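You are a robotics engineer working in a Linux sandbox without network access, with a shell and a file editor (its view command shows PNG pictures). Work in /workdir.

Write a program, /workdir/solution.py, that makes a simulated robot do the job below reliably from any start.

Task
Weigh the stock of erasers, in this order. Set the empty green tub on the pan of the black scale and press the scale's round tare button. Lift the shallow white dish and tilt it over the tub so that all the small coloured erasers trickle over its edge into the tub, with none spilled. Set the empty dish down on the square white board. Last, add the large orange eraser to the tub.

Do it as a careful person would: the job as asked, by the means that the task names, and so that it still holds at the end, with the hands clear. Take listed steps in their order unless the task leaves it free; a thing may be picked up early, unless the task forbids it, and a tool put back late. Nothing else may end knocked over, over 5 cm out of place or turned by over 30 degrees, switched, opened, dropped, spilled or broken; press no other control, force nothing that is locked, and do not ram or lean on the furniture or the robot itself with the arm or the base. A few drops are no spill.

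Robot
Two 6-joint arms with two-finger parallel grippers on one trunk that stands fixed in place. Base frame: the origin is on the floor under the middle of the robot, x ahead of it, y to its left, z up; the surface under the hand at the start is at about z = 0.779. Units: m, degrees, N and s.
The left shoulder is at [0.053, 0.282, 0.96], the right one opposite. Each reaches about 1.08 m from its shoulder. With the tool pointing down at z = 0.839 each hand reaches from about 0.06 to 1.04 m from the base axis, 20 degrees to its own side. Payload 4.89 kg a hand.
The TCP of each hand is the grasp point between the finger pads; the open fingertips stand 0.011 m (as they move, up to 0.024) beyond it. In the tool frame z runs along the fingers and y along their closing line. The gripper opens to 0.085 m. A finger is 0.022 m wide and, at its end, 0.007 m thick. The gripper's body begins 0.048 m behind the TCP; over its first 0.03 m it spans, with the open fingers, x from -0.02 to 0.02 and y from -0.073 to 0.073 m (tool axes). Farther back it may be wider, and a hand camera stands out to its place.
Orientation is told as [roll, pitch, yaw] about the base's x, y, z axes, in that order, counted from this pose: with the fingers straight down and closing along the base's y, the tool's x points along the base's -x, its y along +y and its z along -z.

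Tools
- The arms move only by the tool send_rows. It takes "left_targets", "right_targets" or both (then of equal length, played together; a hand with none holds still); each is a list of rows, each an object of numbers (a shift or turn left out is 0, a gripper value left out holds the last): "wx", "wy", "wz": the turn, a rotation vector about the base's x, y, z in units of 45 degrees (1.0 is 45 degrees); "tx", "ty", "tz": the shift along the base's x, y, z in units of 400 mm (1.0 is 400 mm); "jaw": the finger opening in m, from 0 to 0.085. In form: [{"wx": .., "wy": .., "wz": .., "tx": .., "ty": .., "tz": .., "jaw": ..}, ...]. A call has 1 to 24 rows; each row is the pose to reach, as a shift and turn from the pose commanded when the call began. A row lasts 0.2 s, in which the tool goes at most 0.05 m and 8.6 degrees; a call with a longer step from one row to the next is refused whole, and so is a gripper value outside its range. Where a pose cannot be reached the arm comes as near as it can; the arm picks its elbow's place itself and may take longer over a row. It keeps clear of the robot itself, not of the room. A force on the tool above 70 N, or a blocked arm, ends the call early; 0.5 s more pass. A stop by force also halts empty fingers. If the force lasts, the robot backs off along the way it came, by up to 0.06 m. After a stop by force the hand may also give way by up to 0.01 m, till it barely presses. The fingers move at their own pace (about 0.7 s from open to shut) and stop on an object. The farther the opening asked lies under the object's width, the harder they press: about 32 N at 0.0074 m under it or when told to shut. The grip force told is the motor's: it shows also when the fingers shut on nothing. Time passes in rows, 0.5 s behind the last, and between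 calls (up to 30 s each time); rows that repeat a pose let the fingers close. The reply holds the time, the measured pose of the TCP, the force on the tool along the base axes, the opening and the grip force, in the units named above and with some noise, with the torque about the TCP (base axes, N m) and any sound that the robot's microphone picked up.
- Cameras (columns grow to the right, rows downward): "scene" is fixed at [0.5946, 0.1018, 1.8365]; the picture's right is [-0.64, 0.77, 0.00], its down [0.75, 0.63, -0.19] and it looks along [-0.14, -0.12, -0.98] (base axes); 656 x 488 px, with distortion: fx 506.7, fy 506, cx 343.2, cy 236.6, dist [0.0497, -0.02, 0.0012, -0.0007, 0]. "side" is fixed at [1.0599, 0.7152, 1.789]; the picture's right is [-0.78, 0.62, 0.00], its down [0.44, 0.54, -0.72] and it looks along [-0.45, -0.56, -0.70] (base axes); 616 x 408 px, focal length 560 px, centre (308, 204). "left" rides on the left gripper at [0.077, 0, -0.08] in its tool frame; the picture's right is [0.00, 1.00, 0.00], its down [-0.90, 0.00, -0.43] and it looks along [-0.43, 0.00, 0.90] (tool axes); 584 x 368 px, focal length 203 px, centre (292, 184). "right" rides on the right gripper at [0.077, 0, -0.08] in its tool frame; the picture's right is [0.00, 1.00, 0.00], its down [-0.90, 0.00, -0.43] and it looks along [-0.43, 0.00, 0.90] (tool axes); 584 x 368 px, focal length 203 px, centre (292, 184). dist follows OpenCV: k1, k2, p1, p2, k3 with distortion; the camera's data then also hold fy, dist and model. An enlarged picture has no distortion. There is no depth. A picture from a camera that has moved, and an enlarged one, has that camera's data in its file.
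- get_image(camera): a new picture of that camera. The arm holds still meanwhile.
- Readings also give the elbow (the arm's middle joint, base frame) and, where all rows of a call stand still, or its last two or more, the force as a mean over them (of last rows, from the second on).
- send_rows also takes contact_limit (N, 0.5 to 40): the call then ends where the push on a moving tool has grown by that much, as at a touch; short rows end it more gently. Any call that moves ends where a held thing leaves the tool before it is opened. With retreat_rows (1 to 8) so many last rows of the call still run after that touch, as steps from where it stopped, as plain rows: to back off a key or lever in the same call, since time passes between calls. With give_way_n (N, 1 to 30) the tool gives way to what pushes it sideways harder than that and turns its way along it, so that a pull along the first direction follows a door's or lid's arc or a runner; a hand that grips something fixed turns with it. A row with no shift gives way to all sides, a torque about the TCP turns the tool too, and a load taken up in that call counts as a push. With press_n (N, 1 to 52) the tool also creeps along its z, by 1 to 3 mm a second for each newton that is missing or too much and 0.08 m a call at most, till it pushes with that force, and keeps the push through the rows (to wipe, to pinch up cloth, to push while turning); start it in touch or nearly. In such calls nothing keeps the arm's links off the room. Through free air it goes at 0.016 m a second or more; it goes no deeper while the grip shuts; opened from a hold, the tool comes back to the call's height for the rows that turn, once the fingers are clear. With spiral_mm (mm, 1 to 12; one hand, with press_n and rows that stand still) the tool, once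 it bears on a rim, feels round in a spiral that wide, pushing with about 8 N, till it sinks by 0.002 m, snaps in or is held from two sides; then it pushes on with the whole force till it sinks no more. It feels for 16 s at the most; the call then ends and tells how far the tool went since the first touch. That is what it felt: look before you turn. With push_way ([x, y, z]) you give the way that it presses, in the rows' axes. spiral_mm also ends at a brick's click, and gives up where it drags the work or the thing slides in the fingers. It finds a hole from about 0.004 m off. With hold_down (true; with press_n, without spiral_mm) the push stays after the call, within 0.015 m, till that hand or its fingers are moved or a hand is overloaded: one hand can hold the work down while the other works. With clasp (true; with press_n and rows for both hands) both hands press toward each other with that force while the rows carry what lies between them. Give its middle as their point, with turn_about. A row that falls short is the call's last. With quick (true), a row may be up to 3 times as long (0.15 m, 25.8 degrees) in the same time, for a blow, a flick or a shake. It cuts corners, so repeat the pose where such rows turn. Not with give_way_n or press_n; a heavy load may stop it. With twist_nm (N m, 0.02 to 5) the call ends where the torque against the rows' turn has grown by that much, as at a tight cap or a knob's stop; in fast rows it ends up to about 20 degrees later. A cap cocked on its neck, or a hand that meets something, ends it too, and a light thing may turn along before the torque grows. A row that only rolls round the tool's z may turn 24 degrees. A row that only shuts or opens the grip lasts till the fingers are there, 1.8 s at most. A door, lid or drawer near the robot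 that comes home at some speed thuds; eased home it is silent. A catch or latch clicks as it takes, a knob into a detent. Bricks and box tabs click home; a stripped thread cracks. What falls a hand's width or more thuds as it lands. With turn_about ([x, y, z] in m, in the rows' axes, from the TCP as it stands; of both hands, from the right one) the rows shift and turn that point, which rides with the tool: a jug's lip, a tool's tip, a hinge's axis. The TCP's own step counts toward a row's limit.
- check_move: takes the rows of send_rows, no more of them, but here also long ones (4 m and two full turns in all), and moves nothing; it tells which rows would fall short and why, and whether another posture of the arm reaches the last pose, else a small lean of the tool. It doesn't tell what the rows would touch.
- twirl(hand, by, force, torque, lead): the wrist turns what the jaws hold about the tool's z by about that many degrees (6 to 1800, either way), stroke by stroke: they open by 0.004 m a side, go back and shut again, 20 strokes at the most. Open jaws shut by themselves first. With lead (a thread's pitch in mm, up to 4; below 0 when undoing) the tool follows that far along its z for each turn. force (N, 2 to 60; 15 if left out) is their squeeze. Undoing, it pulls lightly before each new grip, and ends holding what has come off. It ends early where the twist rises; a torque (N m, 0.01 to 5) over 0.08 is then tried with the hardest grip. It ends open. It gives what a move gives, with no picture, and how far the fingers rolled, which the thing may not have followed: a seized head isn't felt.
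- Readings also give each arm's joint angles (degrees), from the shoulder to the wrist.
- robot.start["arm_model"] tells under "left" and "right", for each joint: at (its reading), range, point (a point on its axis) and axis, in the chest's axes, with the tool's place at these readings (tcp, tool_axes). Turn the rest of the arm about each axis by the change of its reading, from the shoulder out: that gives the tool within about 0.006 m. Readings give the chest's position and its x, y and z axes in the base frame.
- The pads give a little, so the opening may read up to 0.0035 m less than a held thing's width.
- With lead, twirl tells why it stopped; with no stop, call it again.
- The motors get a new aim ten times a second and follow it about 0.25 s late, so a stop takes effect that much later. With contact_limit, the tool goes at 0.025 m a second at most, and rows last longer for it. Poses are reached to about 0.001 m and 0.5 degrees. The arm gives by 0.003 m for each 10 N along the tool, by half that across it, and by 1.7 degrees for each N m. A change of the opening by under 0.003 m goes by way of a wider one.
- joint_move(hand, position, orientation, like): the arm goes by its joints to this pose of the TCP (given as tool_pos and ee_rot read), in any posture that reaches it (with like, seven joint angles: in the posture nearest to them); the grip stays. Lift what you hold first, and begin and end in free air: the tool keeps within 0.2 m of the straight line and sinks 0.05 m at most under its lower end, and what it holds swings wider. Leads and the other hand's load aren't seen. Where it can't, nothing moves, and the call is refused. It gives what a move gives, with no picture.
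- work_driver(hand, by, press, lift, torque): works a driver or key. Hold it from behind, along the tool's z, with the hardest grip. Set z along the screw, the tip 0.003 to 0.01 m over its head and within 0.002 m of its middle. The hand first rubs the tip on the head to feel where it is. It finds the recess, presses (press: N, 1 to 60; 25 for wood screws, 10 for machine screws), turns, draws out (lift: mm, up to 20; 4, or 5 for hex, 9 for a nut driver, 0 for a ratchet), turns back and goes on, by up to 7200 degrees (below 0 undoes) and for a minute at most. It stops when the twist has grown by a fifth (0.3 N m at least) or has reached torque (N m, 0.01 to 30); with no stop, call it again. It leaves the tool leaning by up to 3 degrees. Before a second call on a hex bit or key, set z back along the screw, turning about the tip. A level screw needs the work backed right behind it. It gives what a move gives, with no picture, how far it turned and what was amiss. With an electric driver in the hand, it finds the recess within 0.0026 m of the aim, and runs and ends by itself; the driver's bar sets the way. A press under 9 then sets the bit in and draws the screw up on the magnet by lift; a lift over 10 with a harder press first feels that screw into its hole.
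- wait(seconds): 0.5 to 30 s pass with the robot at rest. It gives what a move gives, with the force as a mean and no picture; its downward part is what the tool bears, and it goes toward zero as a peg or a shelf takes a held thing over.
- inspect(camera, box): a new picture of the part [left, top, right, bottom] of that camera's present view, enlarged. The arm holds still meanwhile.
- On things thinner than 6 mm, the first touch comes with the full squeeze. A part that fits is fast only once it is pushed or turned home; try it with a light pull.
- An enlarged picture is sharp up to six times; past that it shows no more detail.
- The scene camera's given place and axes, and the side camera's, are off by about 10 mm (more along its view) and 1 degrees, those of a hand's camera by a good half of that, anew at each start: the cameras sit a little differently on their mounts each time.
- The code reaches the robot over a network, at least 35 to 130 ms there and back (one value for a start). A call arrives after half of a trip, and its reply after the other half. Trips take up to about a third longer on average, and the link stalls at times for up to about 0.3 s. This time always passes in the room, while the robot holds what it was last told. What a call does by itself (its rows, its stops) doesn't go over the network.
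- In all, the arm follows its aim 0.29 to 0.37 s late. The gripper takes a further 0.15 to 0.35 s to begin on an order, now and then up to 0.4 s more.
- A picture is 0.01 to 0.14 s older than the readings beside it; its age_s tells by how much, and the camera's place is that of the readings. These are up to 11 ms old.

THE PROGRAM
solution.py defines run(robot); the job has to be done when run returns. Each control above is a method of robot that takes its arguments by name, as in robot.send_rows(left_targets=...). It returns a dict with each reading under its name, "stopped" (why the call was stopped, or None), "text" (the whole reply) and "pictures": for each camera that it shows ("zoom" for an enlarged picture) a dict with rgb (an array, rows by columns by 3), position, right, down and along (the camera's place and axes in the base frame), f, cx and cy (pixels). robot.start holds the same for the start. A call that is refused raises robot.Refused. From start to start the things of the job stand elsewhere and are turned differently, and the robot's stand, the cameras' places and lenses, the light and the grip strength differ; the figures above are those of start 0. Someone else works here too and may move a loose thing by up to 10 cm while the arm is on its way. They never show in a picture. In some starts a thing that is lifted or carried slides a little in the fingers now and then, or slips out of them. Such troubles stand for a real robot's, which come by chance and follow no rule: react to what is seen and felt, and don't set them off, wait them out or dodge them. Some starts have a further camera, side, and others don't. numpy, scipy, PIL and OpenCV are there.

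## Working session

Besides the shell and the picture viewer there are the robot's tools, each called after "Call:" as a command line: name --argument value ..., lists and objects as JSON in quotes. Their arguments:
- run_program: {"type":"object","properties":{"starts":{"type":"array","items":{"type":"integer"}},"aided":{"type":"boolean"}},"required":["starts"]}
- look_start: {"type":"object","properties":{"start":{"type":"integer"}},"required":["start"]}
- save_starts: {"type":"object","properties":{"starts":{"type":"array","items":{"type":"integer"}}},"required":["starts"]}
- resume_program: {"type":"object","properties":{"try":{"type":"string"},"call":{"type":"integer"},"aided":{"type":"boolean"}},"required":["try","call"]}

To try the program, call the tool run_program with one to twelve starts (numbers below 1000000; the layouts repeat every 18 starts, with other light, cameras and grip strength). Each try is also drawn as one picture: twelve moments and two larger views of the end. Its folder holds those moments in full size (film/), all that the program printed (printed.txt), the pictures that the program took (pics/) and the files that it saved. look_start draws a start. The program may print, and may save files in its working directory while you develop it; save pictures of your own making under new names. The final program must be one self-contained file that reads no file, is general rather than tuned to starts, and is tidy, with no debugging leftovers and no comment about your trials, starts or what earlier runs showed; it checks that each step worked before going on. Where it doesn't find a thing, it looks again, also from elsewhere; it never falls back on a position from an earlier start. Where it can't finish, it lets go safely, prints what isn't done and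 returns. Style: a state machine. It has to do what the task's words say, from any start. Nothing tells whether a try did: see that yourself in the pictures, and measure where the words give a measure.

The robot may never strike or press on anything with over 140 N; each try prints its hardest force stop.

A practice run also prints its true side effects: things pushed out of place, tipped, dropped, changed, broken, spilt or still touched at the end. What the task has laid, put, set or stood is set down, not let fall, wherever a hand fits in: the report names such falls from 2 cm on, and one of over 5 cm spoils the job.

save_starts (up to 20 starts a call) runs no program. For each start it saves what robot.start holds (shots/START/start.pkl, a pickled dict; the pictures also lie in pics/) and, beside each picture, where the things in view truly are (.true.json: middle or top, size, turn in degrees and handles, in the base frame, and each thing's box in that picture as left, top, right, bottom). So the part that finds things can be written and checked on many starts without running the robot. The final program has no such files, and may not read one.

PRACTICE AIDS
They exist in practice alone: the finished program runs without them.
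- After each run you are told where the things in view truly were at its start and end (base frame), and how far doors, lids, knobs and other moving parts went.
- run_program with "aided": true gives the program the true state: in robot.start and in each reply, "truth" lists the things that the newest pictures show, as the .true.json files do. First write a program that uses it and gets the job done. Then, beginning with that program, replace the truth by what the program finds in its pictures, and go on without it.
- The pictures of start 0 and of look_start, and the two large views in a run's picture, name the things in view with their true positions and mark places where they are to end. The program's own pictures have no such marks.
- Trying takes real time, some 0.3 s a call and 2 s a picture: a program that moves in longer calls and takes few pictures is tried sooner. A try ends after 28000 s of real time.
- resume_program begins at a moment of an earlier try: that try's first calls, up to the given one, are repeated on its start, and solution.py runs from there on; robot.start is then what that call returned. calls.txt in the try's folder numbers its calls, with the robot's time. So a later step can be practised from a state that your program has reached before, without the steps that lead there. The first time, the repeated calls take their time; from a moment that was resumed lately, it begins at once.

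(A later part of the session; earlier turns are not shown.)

View /workdir/v/tr.png

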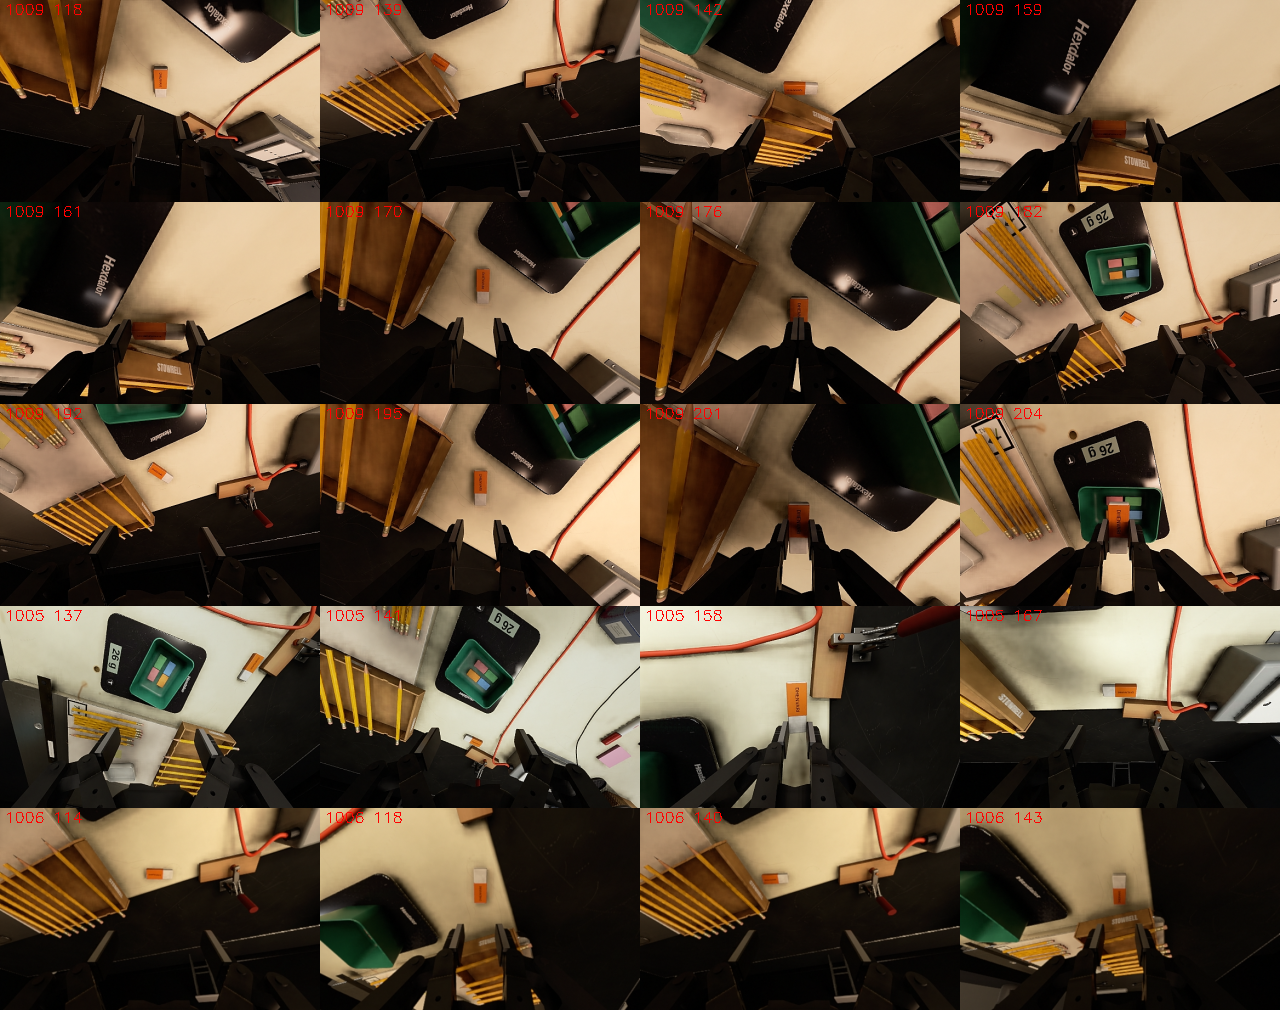

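Call:
run_program --starts '[1012,1013,1014,1015,1016,1017]'

```text
start 1012: the program ran to its end; ended at 201 s after 116 calls; force stops 0; side effects: none; picture: runs/030_start1012/film.png
truly, at the start (base frame, m): small parts tub middle [0.71, -0.183, 0.812], turned 6.0 degrees; kitchen scale pan top [0.708, 0.18, 0.778], turned -90.0 degrees; kitchen scale tare button middle [0.604, 0.125, 0.779], slid to -0.0 (shut 0.0, open 0.002); eraser dish middle [0.47, 0.18, 0.77], turned -90.0 degrees; small block eraser middle [0.458, 0.2, 0.768], turned -90.0 degrees; small block eraser middle [0.458, 0.16, 0.768], turned -90.0 degrees; small block eraser middle [0.484, 0.2, 0.768], turned -90.0 degrees; small block eraser middle [0.484, 0.16, 0.768], turned -90.0 degrees; square work board middle [0.661, -0.101, 0.782], turned -89.0 degrees; eraser middle [0.86, 0.128, 0.766], turned 6.0 degrees; shavings bin middle [0.46, 0.403, 0.859], turned -96.0 degrees; electric pencil sharpener middle [0.473, 0.391, 0.84], turned -96.0 degrees
truly, at the end (base frame, m): small parts tub middle [0.708, 0.181, 0.805], turned 78.0 degrees; kitchen scale pan top [0.708, 0.18, 0.778], turned -90.0 degrees; kitchen scale tare button middle [0.604, 0.125, 0.779], slid to -0.0 (shut 0.0, open 0.002); eraser dish middle [0.689, -0.173, 0.795], turned -158.0 degrees; small block eraser middle [0.693, 0.173, 0.786], turned -102.0 degrees; small block eraser middle [0.701, 0.207, 0.786], turned 78.0 degrees; small block eraser middle [0.719, 0.167, 0.786], turned -102.0 degrees; small block eraser middle [0.727, 0.205, 0.786], turned 77.0 degrees; square work board middle [0.661, -0.101, 0.782], turned -89.0 degrees; eraser middle [0.709, 0.18, 0.797], turned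 78.0 degrees; sticky note middle [0.65, -0.102, 0.785], turned -84.0 degrees; sharpened pencil middle [0.609, -0.055, 0.789], turned -174.0 degrees; sharpened pencil middle [0.606, -0.034, 0.789], turned -176.0 degrees; unsharpened pencil middle [0.624, -0.014, 0.789], turned -177.0 degrees; unsharpened pencil middle [0.624, -0.006, 0.789], turned -177.0 degrees; unsharpened pencil middle [0.625, 0.003, 0.789], turned -177.0 degrees
truly, parts that move: kitchen scale tare button slides from 0 (shut) to 2 (open) mm: -0 at the start, -0 to 1.4 on the way, -0 at the end
Done.

start 1013: the program ran to its end; ended at 201 s after 116 calls; force stops 0; side effects: none; picture: runs/030_start1013/film.png
truly, at the start (base frame, m): small parts tub middle [0.662, -0.166, 0.812], turned 6.0 degrees; kitchen scale pan top [0.758, 0.18, 0.778], turned -90.0 degrees; kitchen scale tare button middle [0.654, 0.125, 0.779], slid to -0.0 (shut 0.0, open 0.002); eraser dish middle [0.52, 0.18, 0.77], turned -90.0 degrees; small block eraser middle [0.508, 0.2, 0.768], turned -90.0 degrees; small block eraser middle [0.508, 0.16, 0.768], turned -90.0 degrees; small block eraser middle [0.534, 0.2, 0.768], turned -90.0 degrees; small block eraser middle [0.534, 0.16, 0.768], turned -90.0 degrees; square work board middle [0.711, -0.101, 0.782], turned -89.0 degrees; eraser middle [0.944, 0.14, 0.766], turned 2.0 degrees; shavings bin middle [0.51, 0.403, 0.859], turned -96.0 degrees; electric pencil sharpener middle [0.523, 0.391, 0.84], turned -96.0 degrees; small barrel plug middle [0.514, 0.337, 0.781], turned -6.0 degrees; steel ruler middle [0.503, -0.071, 0.78], turned -90.0 degrees; sticky note middle [0.7, -0.102, 0.785], turned -84.0 degrees; sharpened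 pencil middle [0.659, -0.055, 0.789], turned -174.0 degrees
truly, at the end (base frame, m): small parts tub middle [0.758, 0.183, 0.805], turned 79.0 degrees; kitchen scale pan top [0.758, 0.18, 0.778], turned -90.0 degrees; kitchen scale tare button middle [0.654, 0.125, 0.779], slid to -0.0 (shut 0.0, open 0.002); eraser dish middle [0.74, -0.174, 0.795], turned -156.0 degrees; small block eraser middle [0.744, 0.178, 0.786], turned -100.0 degrees; small block eraser middle [0.75, 0.214, 0.786], turned 80.0 degrees; small block eraser middle [0.77, 0.174, 0.786], turned -100.0 degrees; small block eraser middle [0.776, 0.208, 0.786], turned 80.0 degrees; square work board middle [0.711, -0.101, 0.782], turned -89.0 degrees; eraser middle [0.76, 0.183, 0.797], turned -11.0 degrees; sticky note middle [0.7, -0.102, 0.785], turned -84.0 degrees; sharpened pencil middle [0.659, -0.055, 0.789], turned -174.0 degrees; sharpened pencil middle [0.656, -0.034, 0.789], turned -176.0 degrees; unsharpened pencil middle [0.674, -0.014, 0.789], turned -177.0 degrees; unsharpened pencil middle [0.674, -0.006, 0.789], turned -177.0 degrees; unsharpened pencil middle [0.675, 0.003, 0.789], turned -177.0 degrees
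truly, parts that move: kitchen scale tare button slides from 0 (shut) to 2 (open) mm: -0 at the start, -0 to 1.5 on the way, -0 at the end; clamp lever turns from -3 (shut) to 75 (open) degrees: -0.5 at the start, -0.5 to -0.5 on the way, -0.5 at the end
Done.

start 1014: the program ran to its end; ended at 289 s after 156 calls; force stops 0; side effects: none; picture: runs/030_start1014/film.png
truly, at the start (base frame, m): small parts tub middle [0.722, -0.171, 0.812], turned -10.0 degrees; kitchen scale pan top [0.708, 0.18, 0.778], turned -90.0 degrees; kitchen scale tare button middle [0.604, 0.125, 0.779], slid to -0.0 (shut 0.0, open 0.002); eraser dish middle [0.47, 0.18, 0.77], turned -90.0 degrees; small block eraser middle [0.458, 0.2, 0.768], turned -90.0 degrees; small block eraser middle [0.458, 0.16, 0.768], turned -90.0 degrees; small block eraser middle [0.484, 0.2, 0.768], turned -90.0 degrees; small block eraser middle [0.484, 0.16, 0.768], turned -90.0 degrees; square work board middle [0.661, -0.101, 0.782], turned -89.0 degrees; eraser middle [0.898, 0.275, 0.766], turned -97.0 degrees; shavings bin middle [0.46, 0.403, 0.859], turned -96.0 degrees; electric pencil sharpener middle [0.473, 0.391, 0.84], turned -96.0 degrees; small barrel plug middle [0.464, 0.337, 0.781], turned -6.0 degrees; steel ruler middle [0.453, -0.071, 0.78], turned -90.0 degrees
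truly, at the end (base frame, m): small parts tub middle [0.71, 0.18, 0.805], turned 75.0 degrees; kitchen scale pan top [0.708, 0.18, 0.778], turned -90.0 degrees; kitchen scale tare button middle [0.604, 0.125, 0.779], slid to -0.0 (shut 0.0, open 0.002); eraser dish middle [0.691, -0.173, 0.795], turned -158.0 degrees; small block eraser middle [0.695, 0.175, 0.786], turned -105.0 degrees; small block eraser middle [0.703, 0.207, 0.786], turned 76.0 degrees; small block eraser middle [0.719, 0.166, 0.786], turned -105.0 degrees; small block eraser middle [0.723, 0.2, 0.786], turned 84.0 degrees; square work board middle [0.661, -0.101, 0.782], turned -89.0 degrees; eraser middle [0.708, 0.178, 0.797], turned 167.0 degrees; sticky note middle [0.65, -0.102, 0.785], turned -84.0 degrees; sharpened pencil middle [0.609, -0.055, 0.789], turned -174.0 degrees; sharpened pencil middle [0.606, -0.034, 0.789], turned -176.0 degrees; unsharpened pencil middle [0.624, -0.014, 0.789], turned -177.0 degrees; unsharpened pencil middle [0.624, -0.006, 0.789], turned -177.0 degrees; unsharpened pencil middle [0.625, 0.003, 0.789], turned -177.0 degrees
truly, parts that move: kitchen scale tare button slides from 0 (shut) to 2 (open) mm: -0 at the start, -0 to 1.5 on the way, -0 at the end; clamp lever turns from -3 (shut) to 75 (open) degrees: -0.5 at the start, -0.5 to -0.5 on the way, -0.5 at the end
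PLACE_TUB: the fingers did not get hold of the tub
Done.

start 1015: the program ran to its end; ended at 271 s after 163 calls; force stops 0; side effects: none; picture: runs/030_start1015/film.png
truly, at the start (base frame, m): small parts tub middle [0.673, -0.244, 0.812], turned -100.0 degrees; kitchen scale pan top [0.708, 0.13, 0.778], turned -90.0 degrees; kitchen scale tare button middle [0.604, 0.075, 0.779], slid to -0.0 (shut 0.0, open 0.002); eraser dish middle [0.47, 0.13, 0.77], turned -90.0 degrees; small block eraser middle [0.458, 0.15, 0.768], turned -90.0 degrees; small block eraser middle [0.458, 0.11, 0.768], turned -90.0 degrees; small block eraser middle [0.484, 0.15, 0.768], turned -90.0 degrees; small block eraser middle [0.484, 0.11, 0.768], turned -90.0 degrees; square work board middle [0.662, -0.151, 0.782], turned -89.0 degrees; eraser middle [0.915, 0.168, 0.766], turned -62.0 degrees; shavings bin middle [0.46, 0.353, 0.859], turned -96.0 degrees; electric pencil sharpener middle [0.473, 0.341, 0.84], turned -96.0 degrees; small barrel plug middle [0.464, 0.287, 0.781], turned -6.0 degrees; unsharpened pencil middle [0.619, -0.018, 0.789], turned -176.0 degrees
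truly, at the end (base frame, m): small parts tub middle [0.706, 0.132, 0.805], turned -106.0 degrees; kitchen scale pan top [0.708, 0.13, 0.778], turned -90.0 degrees; kitchen scale tare button middle [0.604, 0.075, 0.779], slid to -0.0 (shut 0.0, open 0.002); eraser dish middle [0.688, -0.223, 0.795], turned -160.0 degrees; small block eraser middle [0.69, 0.127, 0.786], turned -106.0 degrees; small block eraser middle [0.699, 0.159, 0.786], turned 74.0 degrees; small block eraser middle [0.715, 0.12, 0.786], turned -105.0 degrees; small block eraser middle [0.724, 0.154, 0.786], turned 74.0 degrees; square work board middle [0.661, -0.151, 0.782], turned -89.0 degrees; eraser middle [0.706, 0.13, 0.797], turned -16.0 degrees; sticky note middle [0.65, -0.152, 0.785], turned -84.0 degrees; sharpened pencil middle [0.609, -0.105, 0.789], turned -174.0 degrees; sharpened pencil middle [0.606, -0.084, 0.789], turned -176.0 degrees; unsharpened pencil middle [0.624, -0.064, 0.789], turned -177.0 degrees; unsharpened pencil middle [0.624, -0.055, 0.789], turned -177.0 degrees; unsharpened pencil middle [0.625, -0.047, 0.789], turned -177.0 degrees
truly, parts that move: kitchen scale tare button slides from 0 (shut) to 2 (open) mm: -0 at the start, -0 to 1.4 on the way, -0 at the end; clamp lever turns from -3 (shut) to 75 (open) degrees: -0.5 at the start, -0.5 to -0.5 on the way, -0.5 at the end
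ADD_ERASER: it slipped out of the fingers
ADD_ERASER: the fingers did not get hold of the large eraser
Done.

start 1016: the program ran to its end; ended at 294 s after 149 calls; force stops 0; side effects: none; picture: runs/030_start1016/film.png
truly, at the start (base frame, m): small parts tub middle [0.696, -0.2, 0.812], turned -130.0 degrees; kitchen scale pan top [0.708, 0.18, 0.778], turned -90.0 degrees; kitchen scale tare button middle [0.604, 0.125, 0.779], slid to -0.0 (shut 0.0, open 0.002); eraser dish middle [0.47, 0.18, 0.77], turned -90.0 degrees; small block eraser middle [0.458, 0.2, 0.768], turned -90.0 degrees; small block eraser middle [0.458, 0.16, 0.768], turned -90.0 degrees; small block eraser middle [0.484, 0.2, 0.768], turned -90.0 degrees; small block eraser middle [0.484, 0.16, 0.768], turned -90.0 degrees; square work board middle [0.661, -0.101, 0.782], turned -89.0 degrees; eraser middle [0.882, 0.23, 0.766], turned -100.0 degrees; electric pencil sharpener middle [0.473, 0.391, 0.84], turned -96.0 degrees; small barrel plug middle [0.464, 0.337, 0.781], turned -6.0 degrees; steel ruler middle [0.453, -0.071, 0.78], turned -90.0 degrees; sticky note middle [0.65, -0.102, 0.785], turned -84.0 degrees; sharpened pencil middle [0.609, -0.055, 0.789], turned -174.0 degrees; sharpened pencil middle [0.606, -0.034, 0.789], turned -176.0 degrees
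truly, at the end (base frame, m): small parts tub middle [0.707, 0.178, 0.805], turned -103.0 degrees; kitchen scale pan top [0.708, 0.18, 0.778], turned -90.0 degrees; kitchen scale tare button middle [0.604, 0.125, 0.779], slid to -0.0 (shut 0.0, open 0.002); eraser dish middle [0.705, -0.167, 0.795], turned -158.0 degrees; small block eraser middle [0.69, 0.168, 0.786], turned -102.0 degrees; small block eraser middle [0.698, 0.204, 0.786], turned 76.0 degrees; small block eraser middle [0.716, 0.165, 0.786], turned -102.0 degrees; small block eraser middle [0.72, 0.184, 0.794], turned -100.0 degrees; square work board middle [0.661, -0.101, 0.782], turned -89.0 degrees; eraser middle [0.71, 0.196, 0.801], turned -10.0 degrees; sticky note middle [0.65, -0.102, 0.785], turned -84.0 degrees; sharpened pencil middle [0.609, -0.055, 0.789], turned -174.0 degrees; sharpened pencil middle [0.606, -0.034, 0.789], turned -176.0 degrees; unsharpened pencil middle [0.624, -0.014, 0.789], turned -177.0 degrees; unsharpened pencil middle [0.624, -0.006, 0.789], turned -177.0 degrees; unsharpened pencil middle [0.625, 0.003, 0.789], turned -177.0 degrees
truly, parts that move: kitchen scale tare button slides from 0 (shut) to 2 (open) mm: -0 at the start, -0 to 1.5 on the way, -0 at the end; clamp lever turns from -3 (shut) to 75 (open) degrees: -0.5 at the start, -0.5 to -0.5 on the way, -0.5 at the end
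ADD_ERASER: the fingers did not get hold of the large eraser
Done.

start 1017: the program ran to its end; ended at 204 s after 121 calls; force stops 0; side effects: none; picture: runs/030_start1017/film.png
truly, at the start (base frame, m): small parts tub middle [0.648, -0.2, 0.812], turned -152.0 degrees; kitchen scale pan top [0.658, 0.18, 0.778], turned -90.0 degrees; kitchen scale tare button middle [0.554, 0.125, 0.779], slid to -0.0 (shut 0.0, open 0.002); eraser dish middle [0.42, 0.18, 0.77], turned -90.0 degrees; small block eraser middle [0.408, 0.2, 0.768], turned -90.0 degrees; small block eraser middle [0.408, 0.16, 0.768], turned -90.0 degrees; small block eraser middle [0.434, 0.2, 0.768], turned -90.0 degrees; small block eraser middle [0.434, 0.16, 0.768], turned -90.0 degrees; square work board middle [0.611, -0.101, 0.782], turned -89.0 degrees; eraser middle [0.852, 0.221, 0.766], turned -77.0 degrees; electric pencil sharpener middle [0.423, 0.391, 0.84], turned -96.0 degrees; sticky note middle [0.6, -0.102, 0.785], turned -84.0 degrees; sharpened pencil middle [0.559, -0.055, 0.789], turned -174.0 degrees; sharpened pencil middle [0.556, -0.034, 0.789], turned -176.0 degrees; small barrel plug middle [0.414, 0.337, 0.781], turned -6.0 degrees; unsharpened pencil middle [0.574, -0.014, 0.789], turned -177.0 degrees
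truly, at the end (base frame, m): small parts tub middle [0.656, 0.181, 0.805], turned -103.0 degrees; kitchen scale pan top [0.658, 0.18, 0.778], turned -90.0 degrees; kitchen scale tare button middle [0.554, 0.125, 0.779], slid to -0.0 (shut 0.0, open 0.002); eraser dish middle [0.64, -0.173, 0.795], turned -161.0 degrees; small block eraser middle [0.642, 0.178, 0.786], turned -103.0 degrees; small block eraser middle [0.65, 0.21, 0.786], turned 78.0 degrees; small block eraser middle [0.667, 0.169, 0.786], turned -103.0 degrees; small block eraser middle [0.675, 0.203, 0.786], turned 78.0 degrees; square work board middle [0.611, -0.101, 0.782], turned -89.0 degrees; eraser middle [0.655, 0.181, 0.797], turned -13.0 degrees; sticky note middle [0.6, -0.102, 0.785], turned -84.0 degrees; sharpened pencil middle [0.559, -0.055, 0.789], turned -174.0 degrees; sharpened pencil middle [0.556, -0.034, 0.789], turned -176.0 degrees; unsharpened pencil middle [0.574, -0.014, 0.789], turned -177.0 degrees; unsharpened pencil middle [0.574, -0.006, 0.789], turned -177.0 degrees; unsharpened pencil middle [0.575, 0.003, 0.789], turned -177.0 degrees
truly, parts that move: kitchen scale tare button slides from 0 (shut) to 2 (open) mm: -0 at the start, -0 to 1.4 on the way, -0 at the end; clamp lever turns from -3 (shut) to 75 (open) degrees: -0.5 at the start, -0.5 to -0.5 on the way, -0.5 at the end
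Done.
```

```bash
cd /workdir && md5sum solution.py && grep -n "open(\|pickle\|truth\|import os" solution.py; python - <<'E'
import glob,cv2,numpy as np
def tile(q,label):
    im=cv2.resize(cv2.imread(q),(320,202),interpolation=cv2.INTER_AREA); cv2.putText(im,label,(4,14),0,0.5,(0,0,255),1); return im
def pics(s): return sorted(glob.glob('runs/030_start%d/pics/*left.png'%s))
def row(items): return np.hstack([tile(pics(s)[i],'%d %s'%(s,pics(s)[i][-12:-9])) for s,i in items])
def crop(s,i):
    im=cv2.imread(pics(s)[i])[10:212,130:450].copy(); cv2.putText(im,str(s),(4,14),0,0.5,(0,0,255),1); return im
rows=[np.hstack([crop(s,-2) for s in (1012,1013,1014,1015)]),np.hstack([crop(1016,-2),crop(1017,-2),tile(pics(1016)[-1],'1016 dish'),tile(pics(1015)[-1],'1015 dish')])]
rows+=[row([(1014,8),(1014,9),(1014,10),(1014,11)]),row([(1015,-17),(1015,-16),(1015,-12),(1015,-11)]),row([(1015,-7),(1015,-6),(1016,-10),(1016,-6)])]
cv2.imwrite('v/tr2.png',np.vstack(rows))
for s in (1014,1015,1016): print(s,[p[-12:-9] for p in pics(s)][-22:])
E
```

```text
847d10d5a64fa7bc603c2d14eb69164b  solution.py
1014 ['099', '104', '106', '109', '111', '113', '116', '118', '122', '127', '132', '136', '139', '144', '150', '152', '160', '165', '171', '174', '183', '186']
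1015 ['093', '096', '099', '105', '110', '114', '118', '124', '133', '136', '140', '143', '147', '157', '161', '164', '167', '171', '176', '180', '189', '192']
1016 ['082', '085', '087', '090', '092', '094', '097', '100', '106', '111', '114', '118', '123', '134', '137', '141', '144', '148', '160', '164', '176', '179']
```

View /workdir/v/tr2.png

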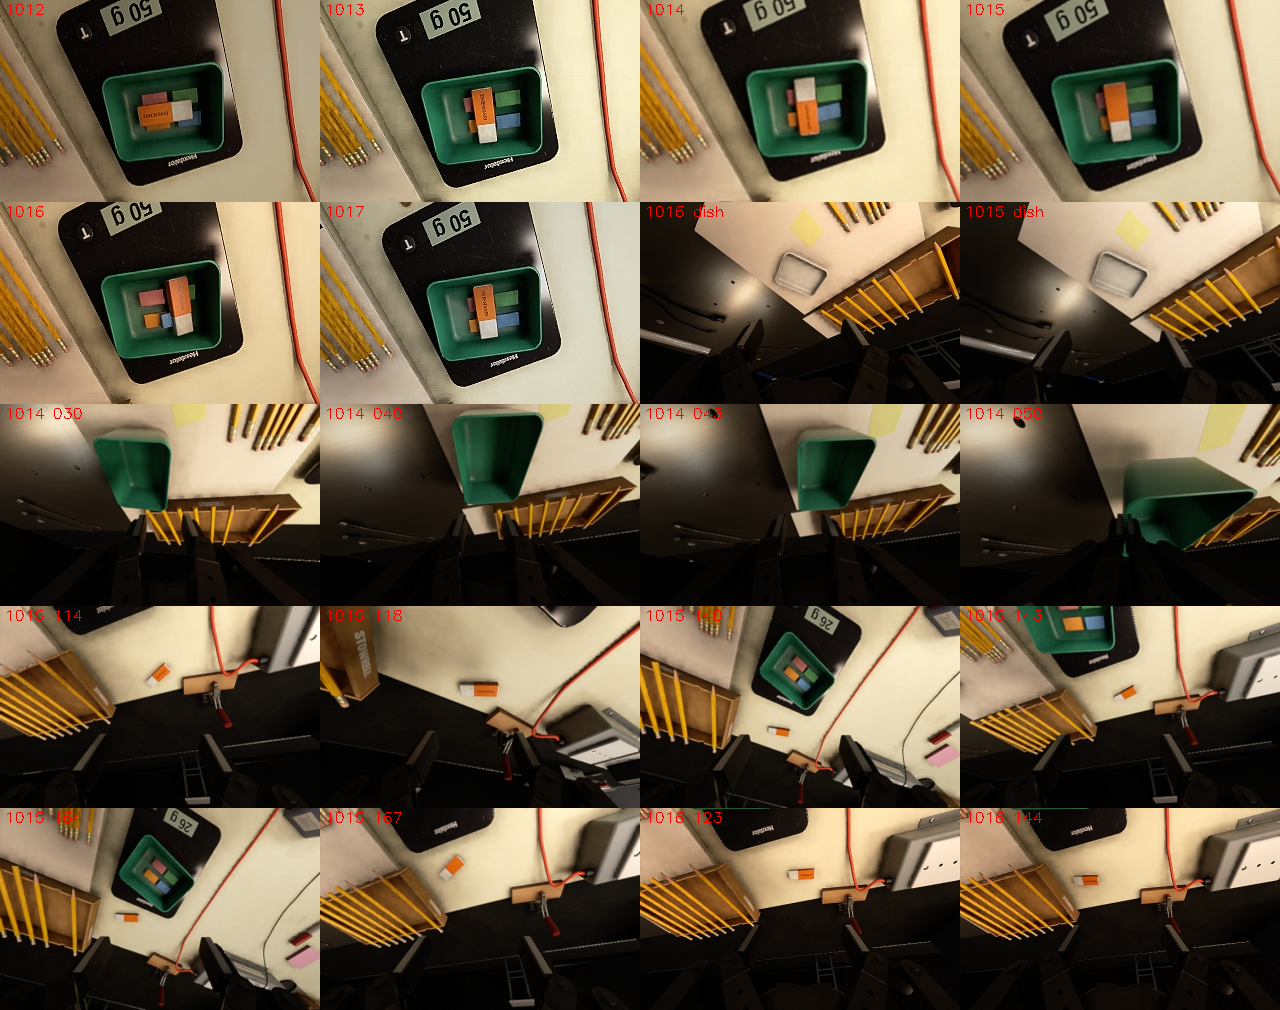

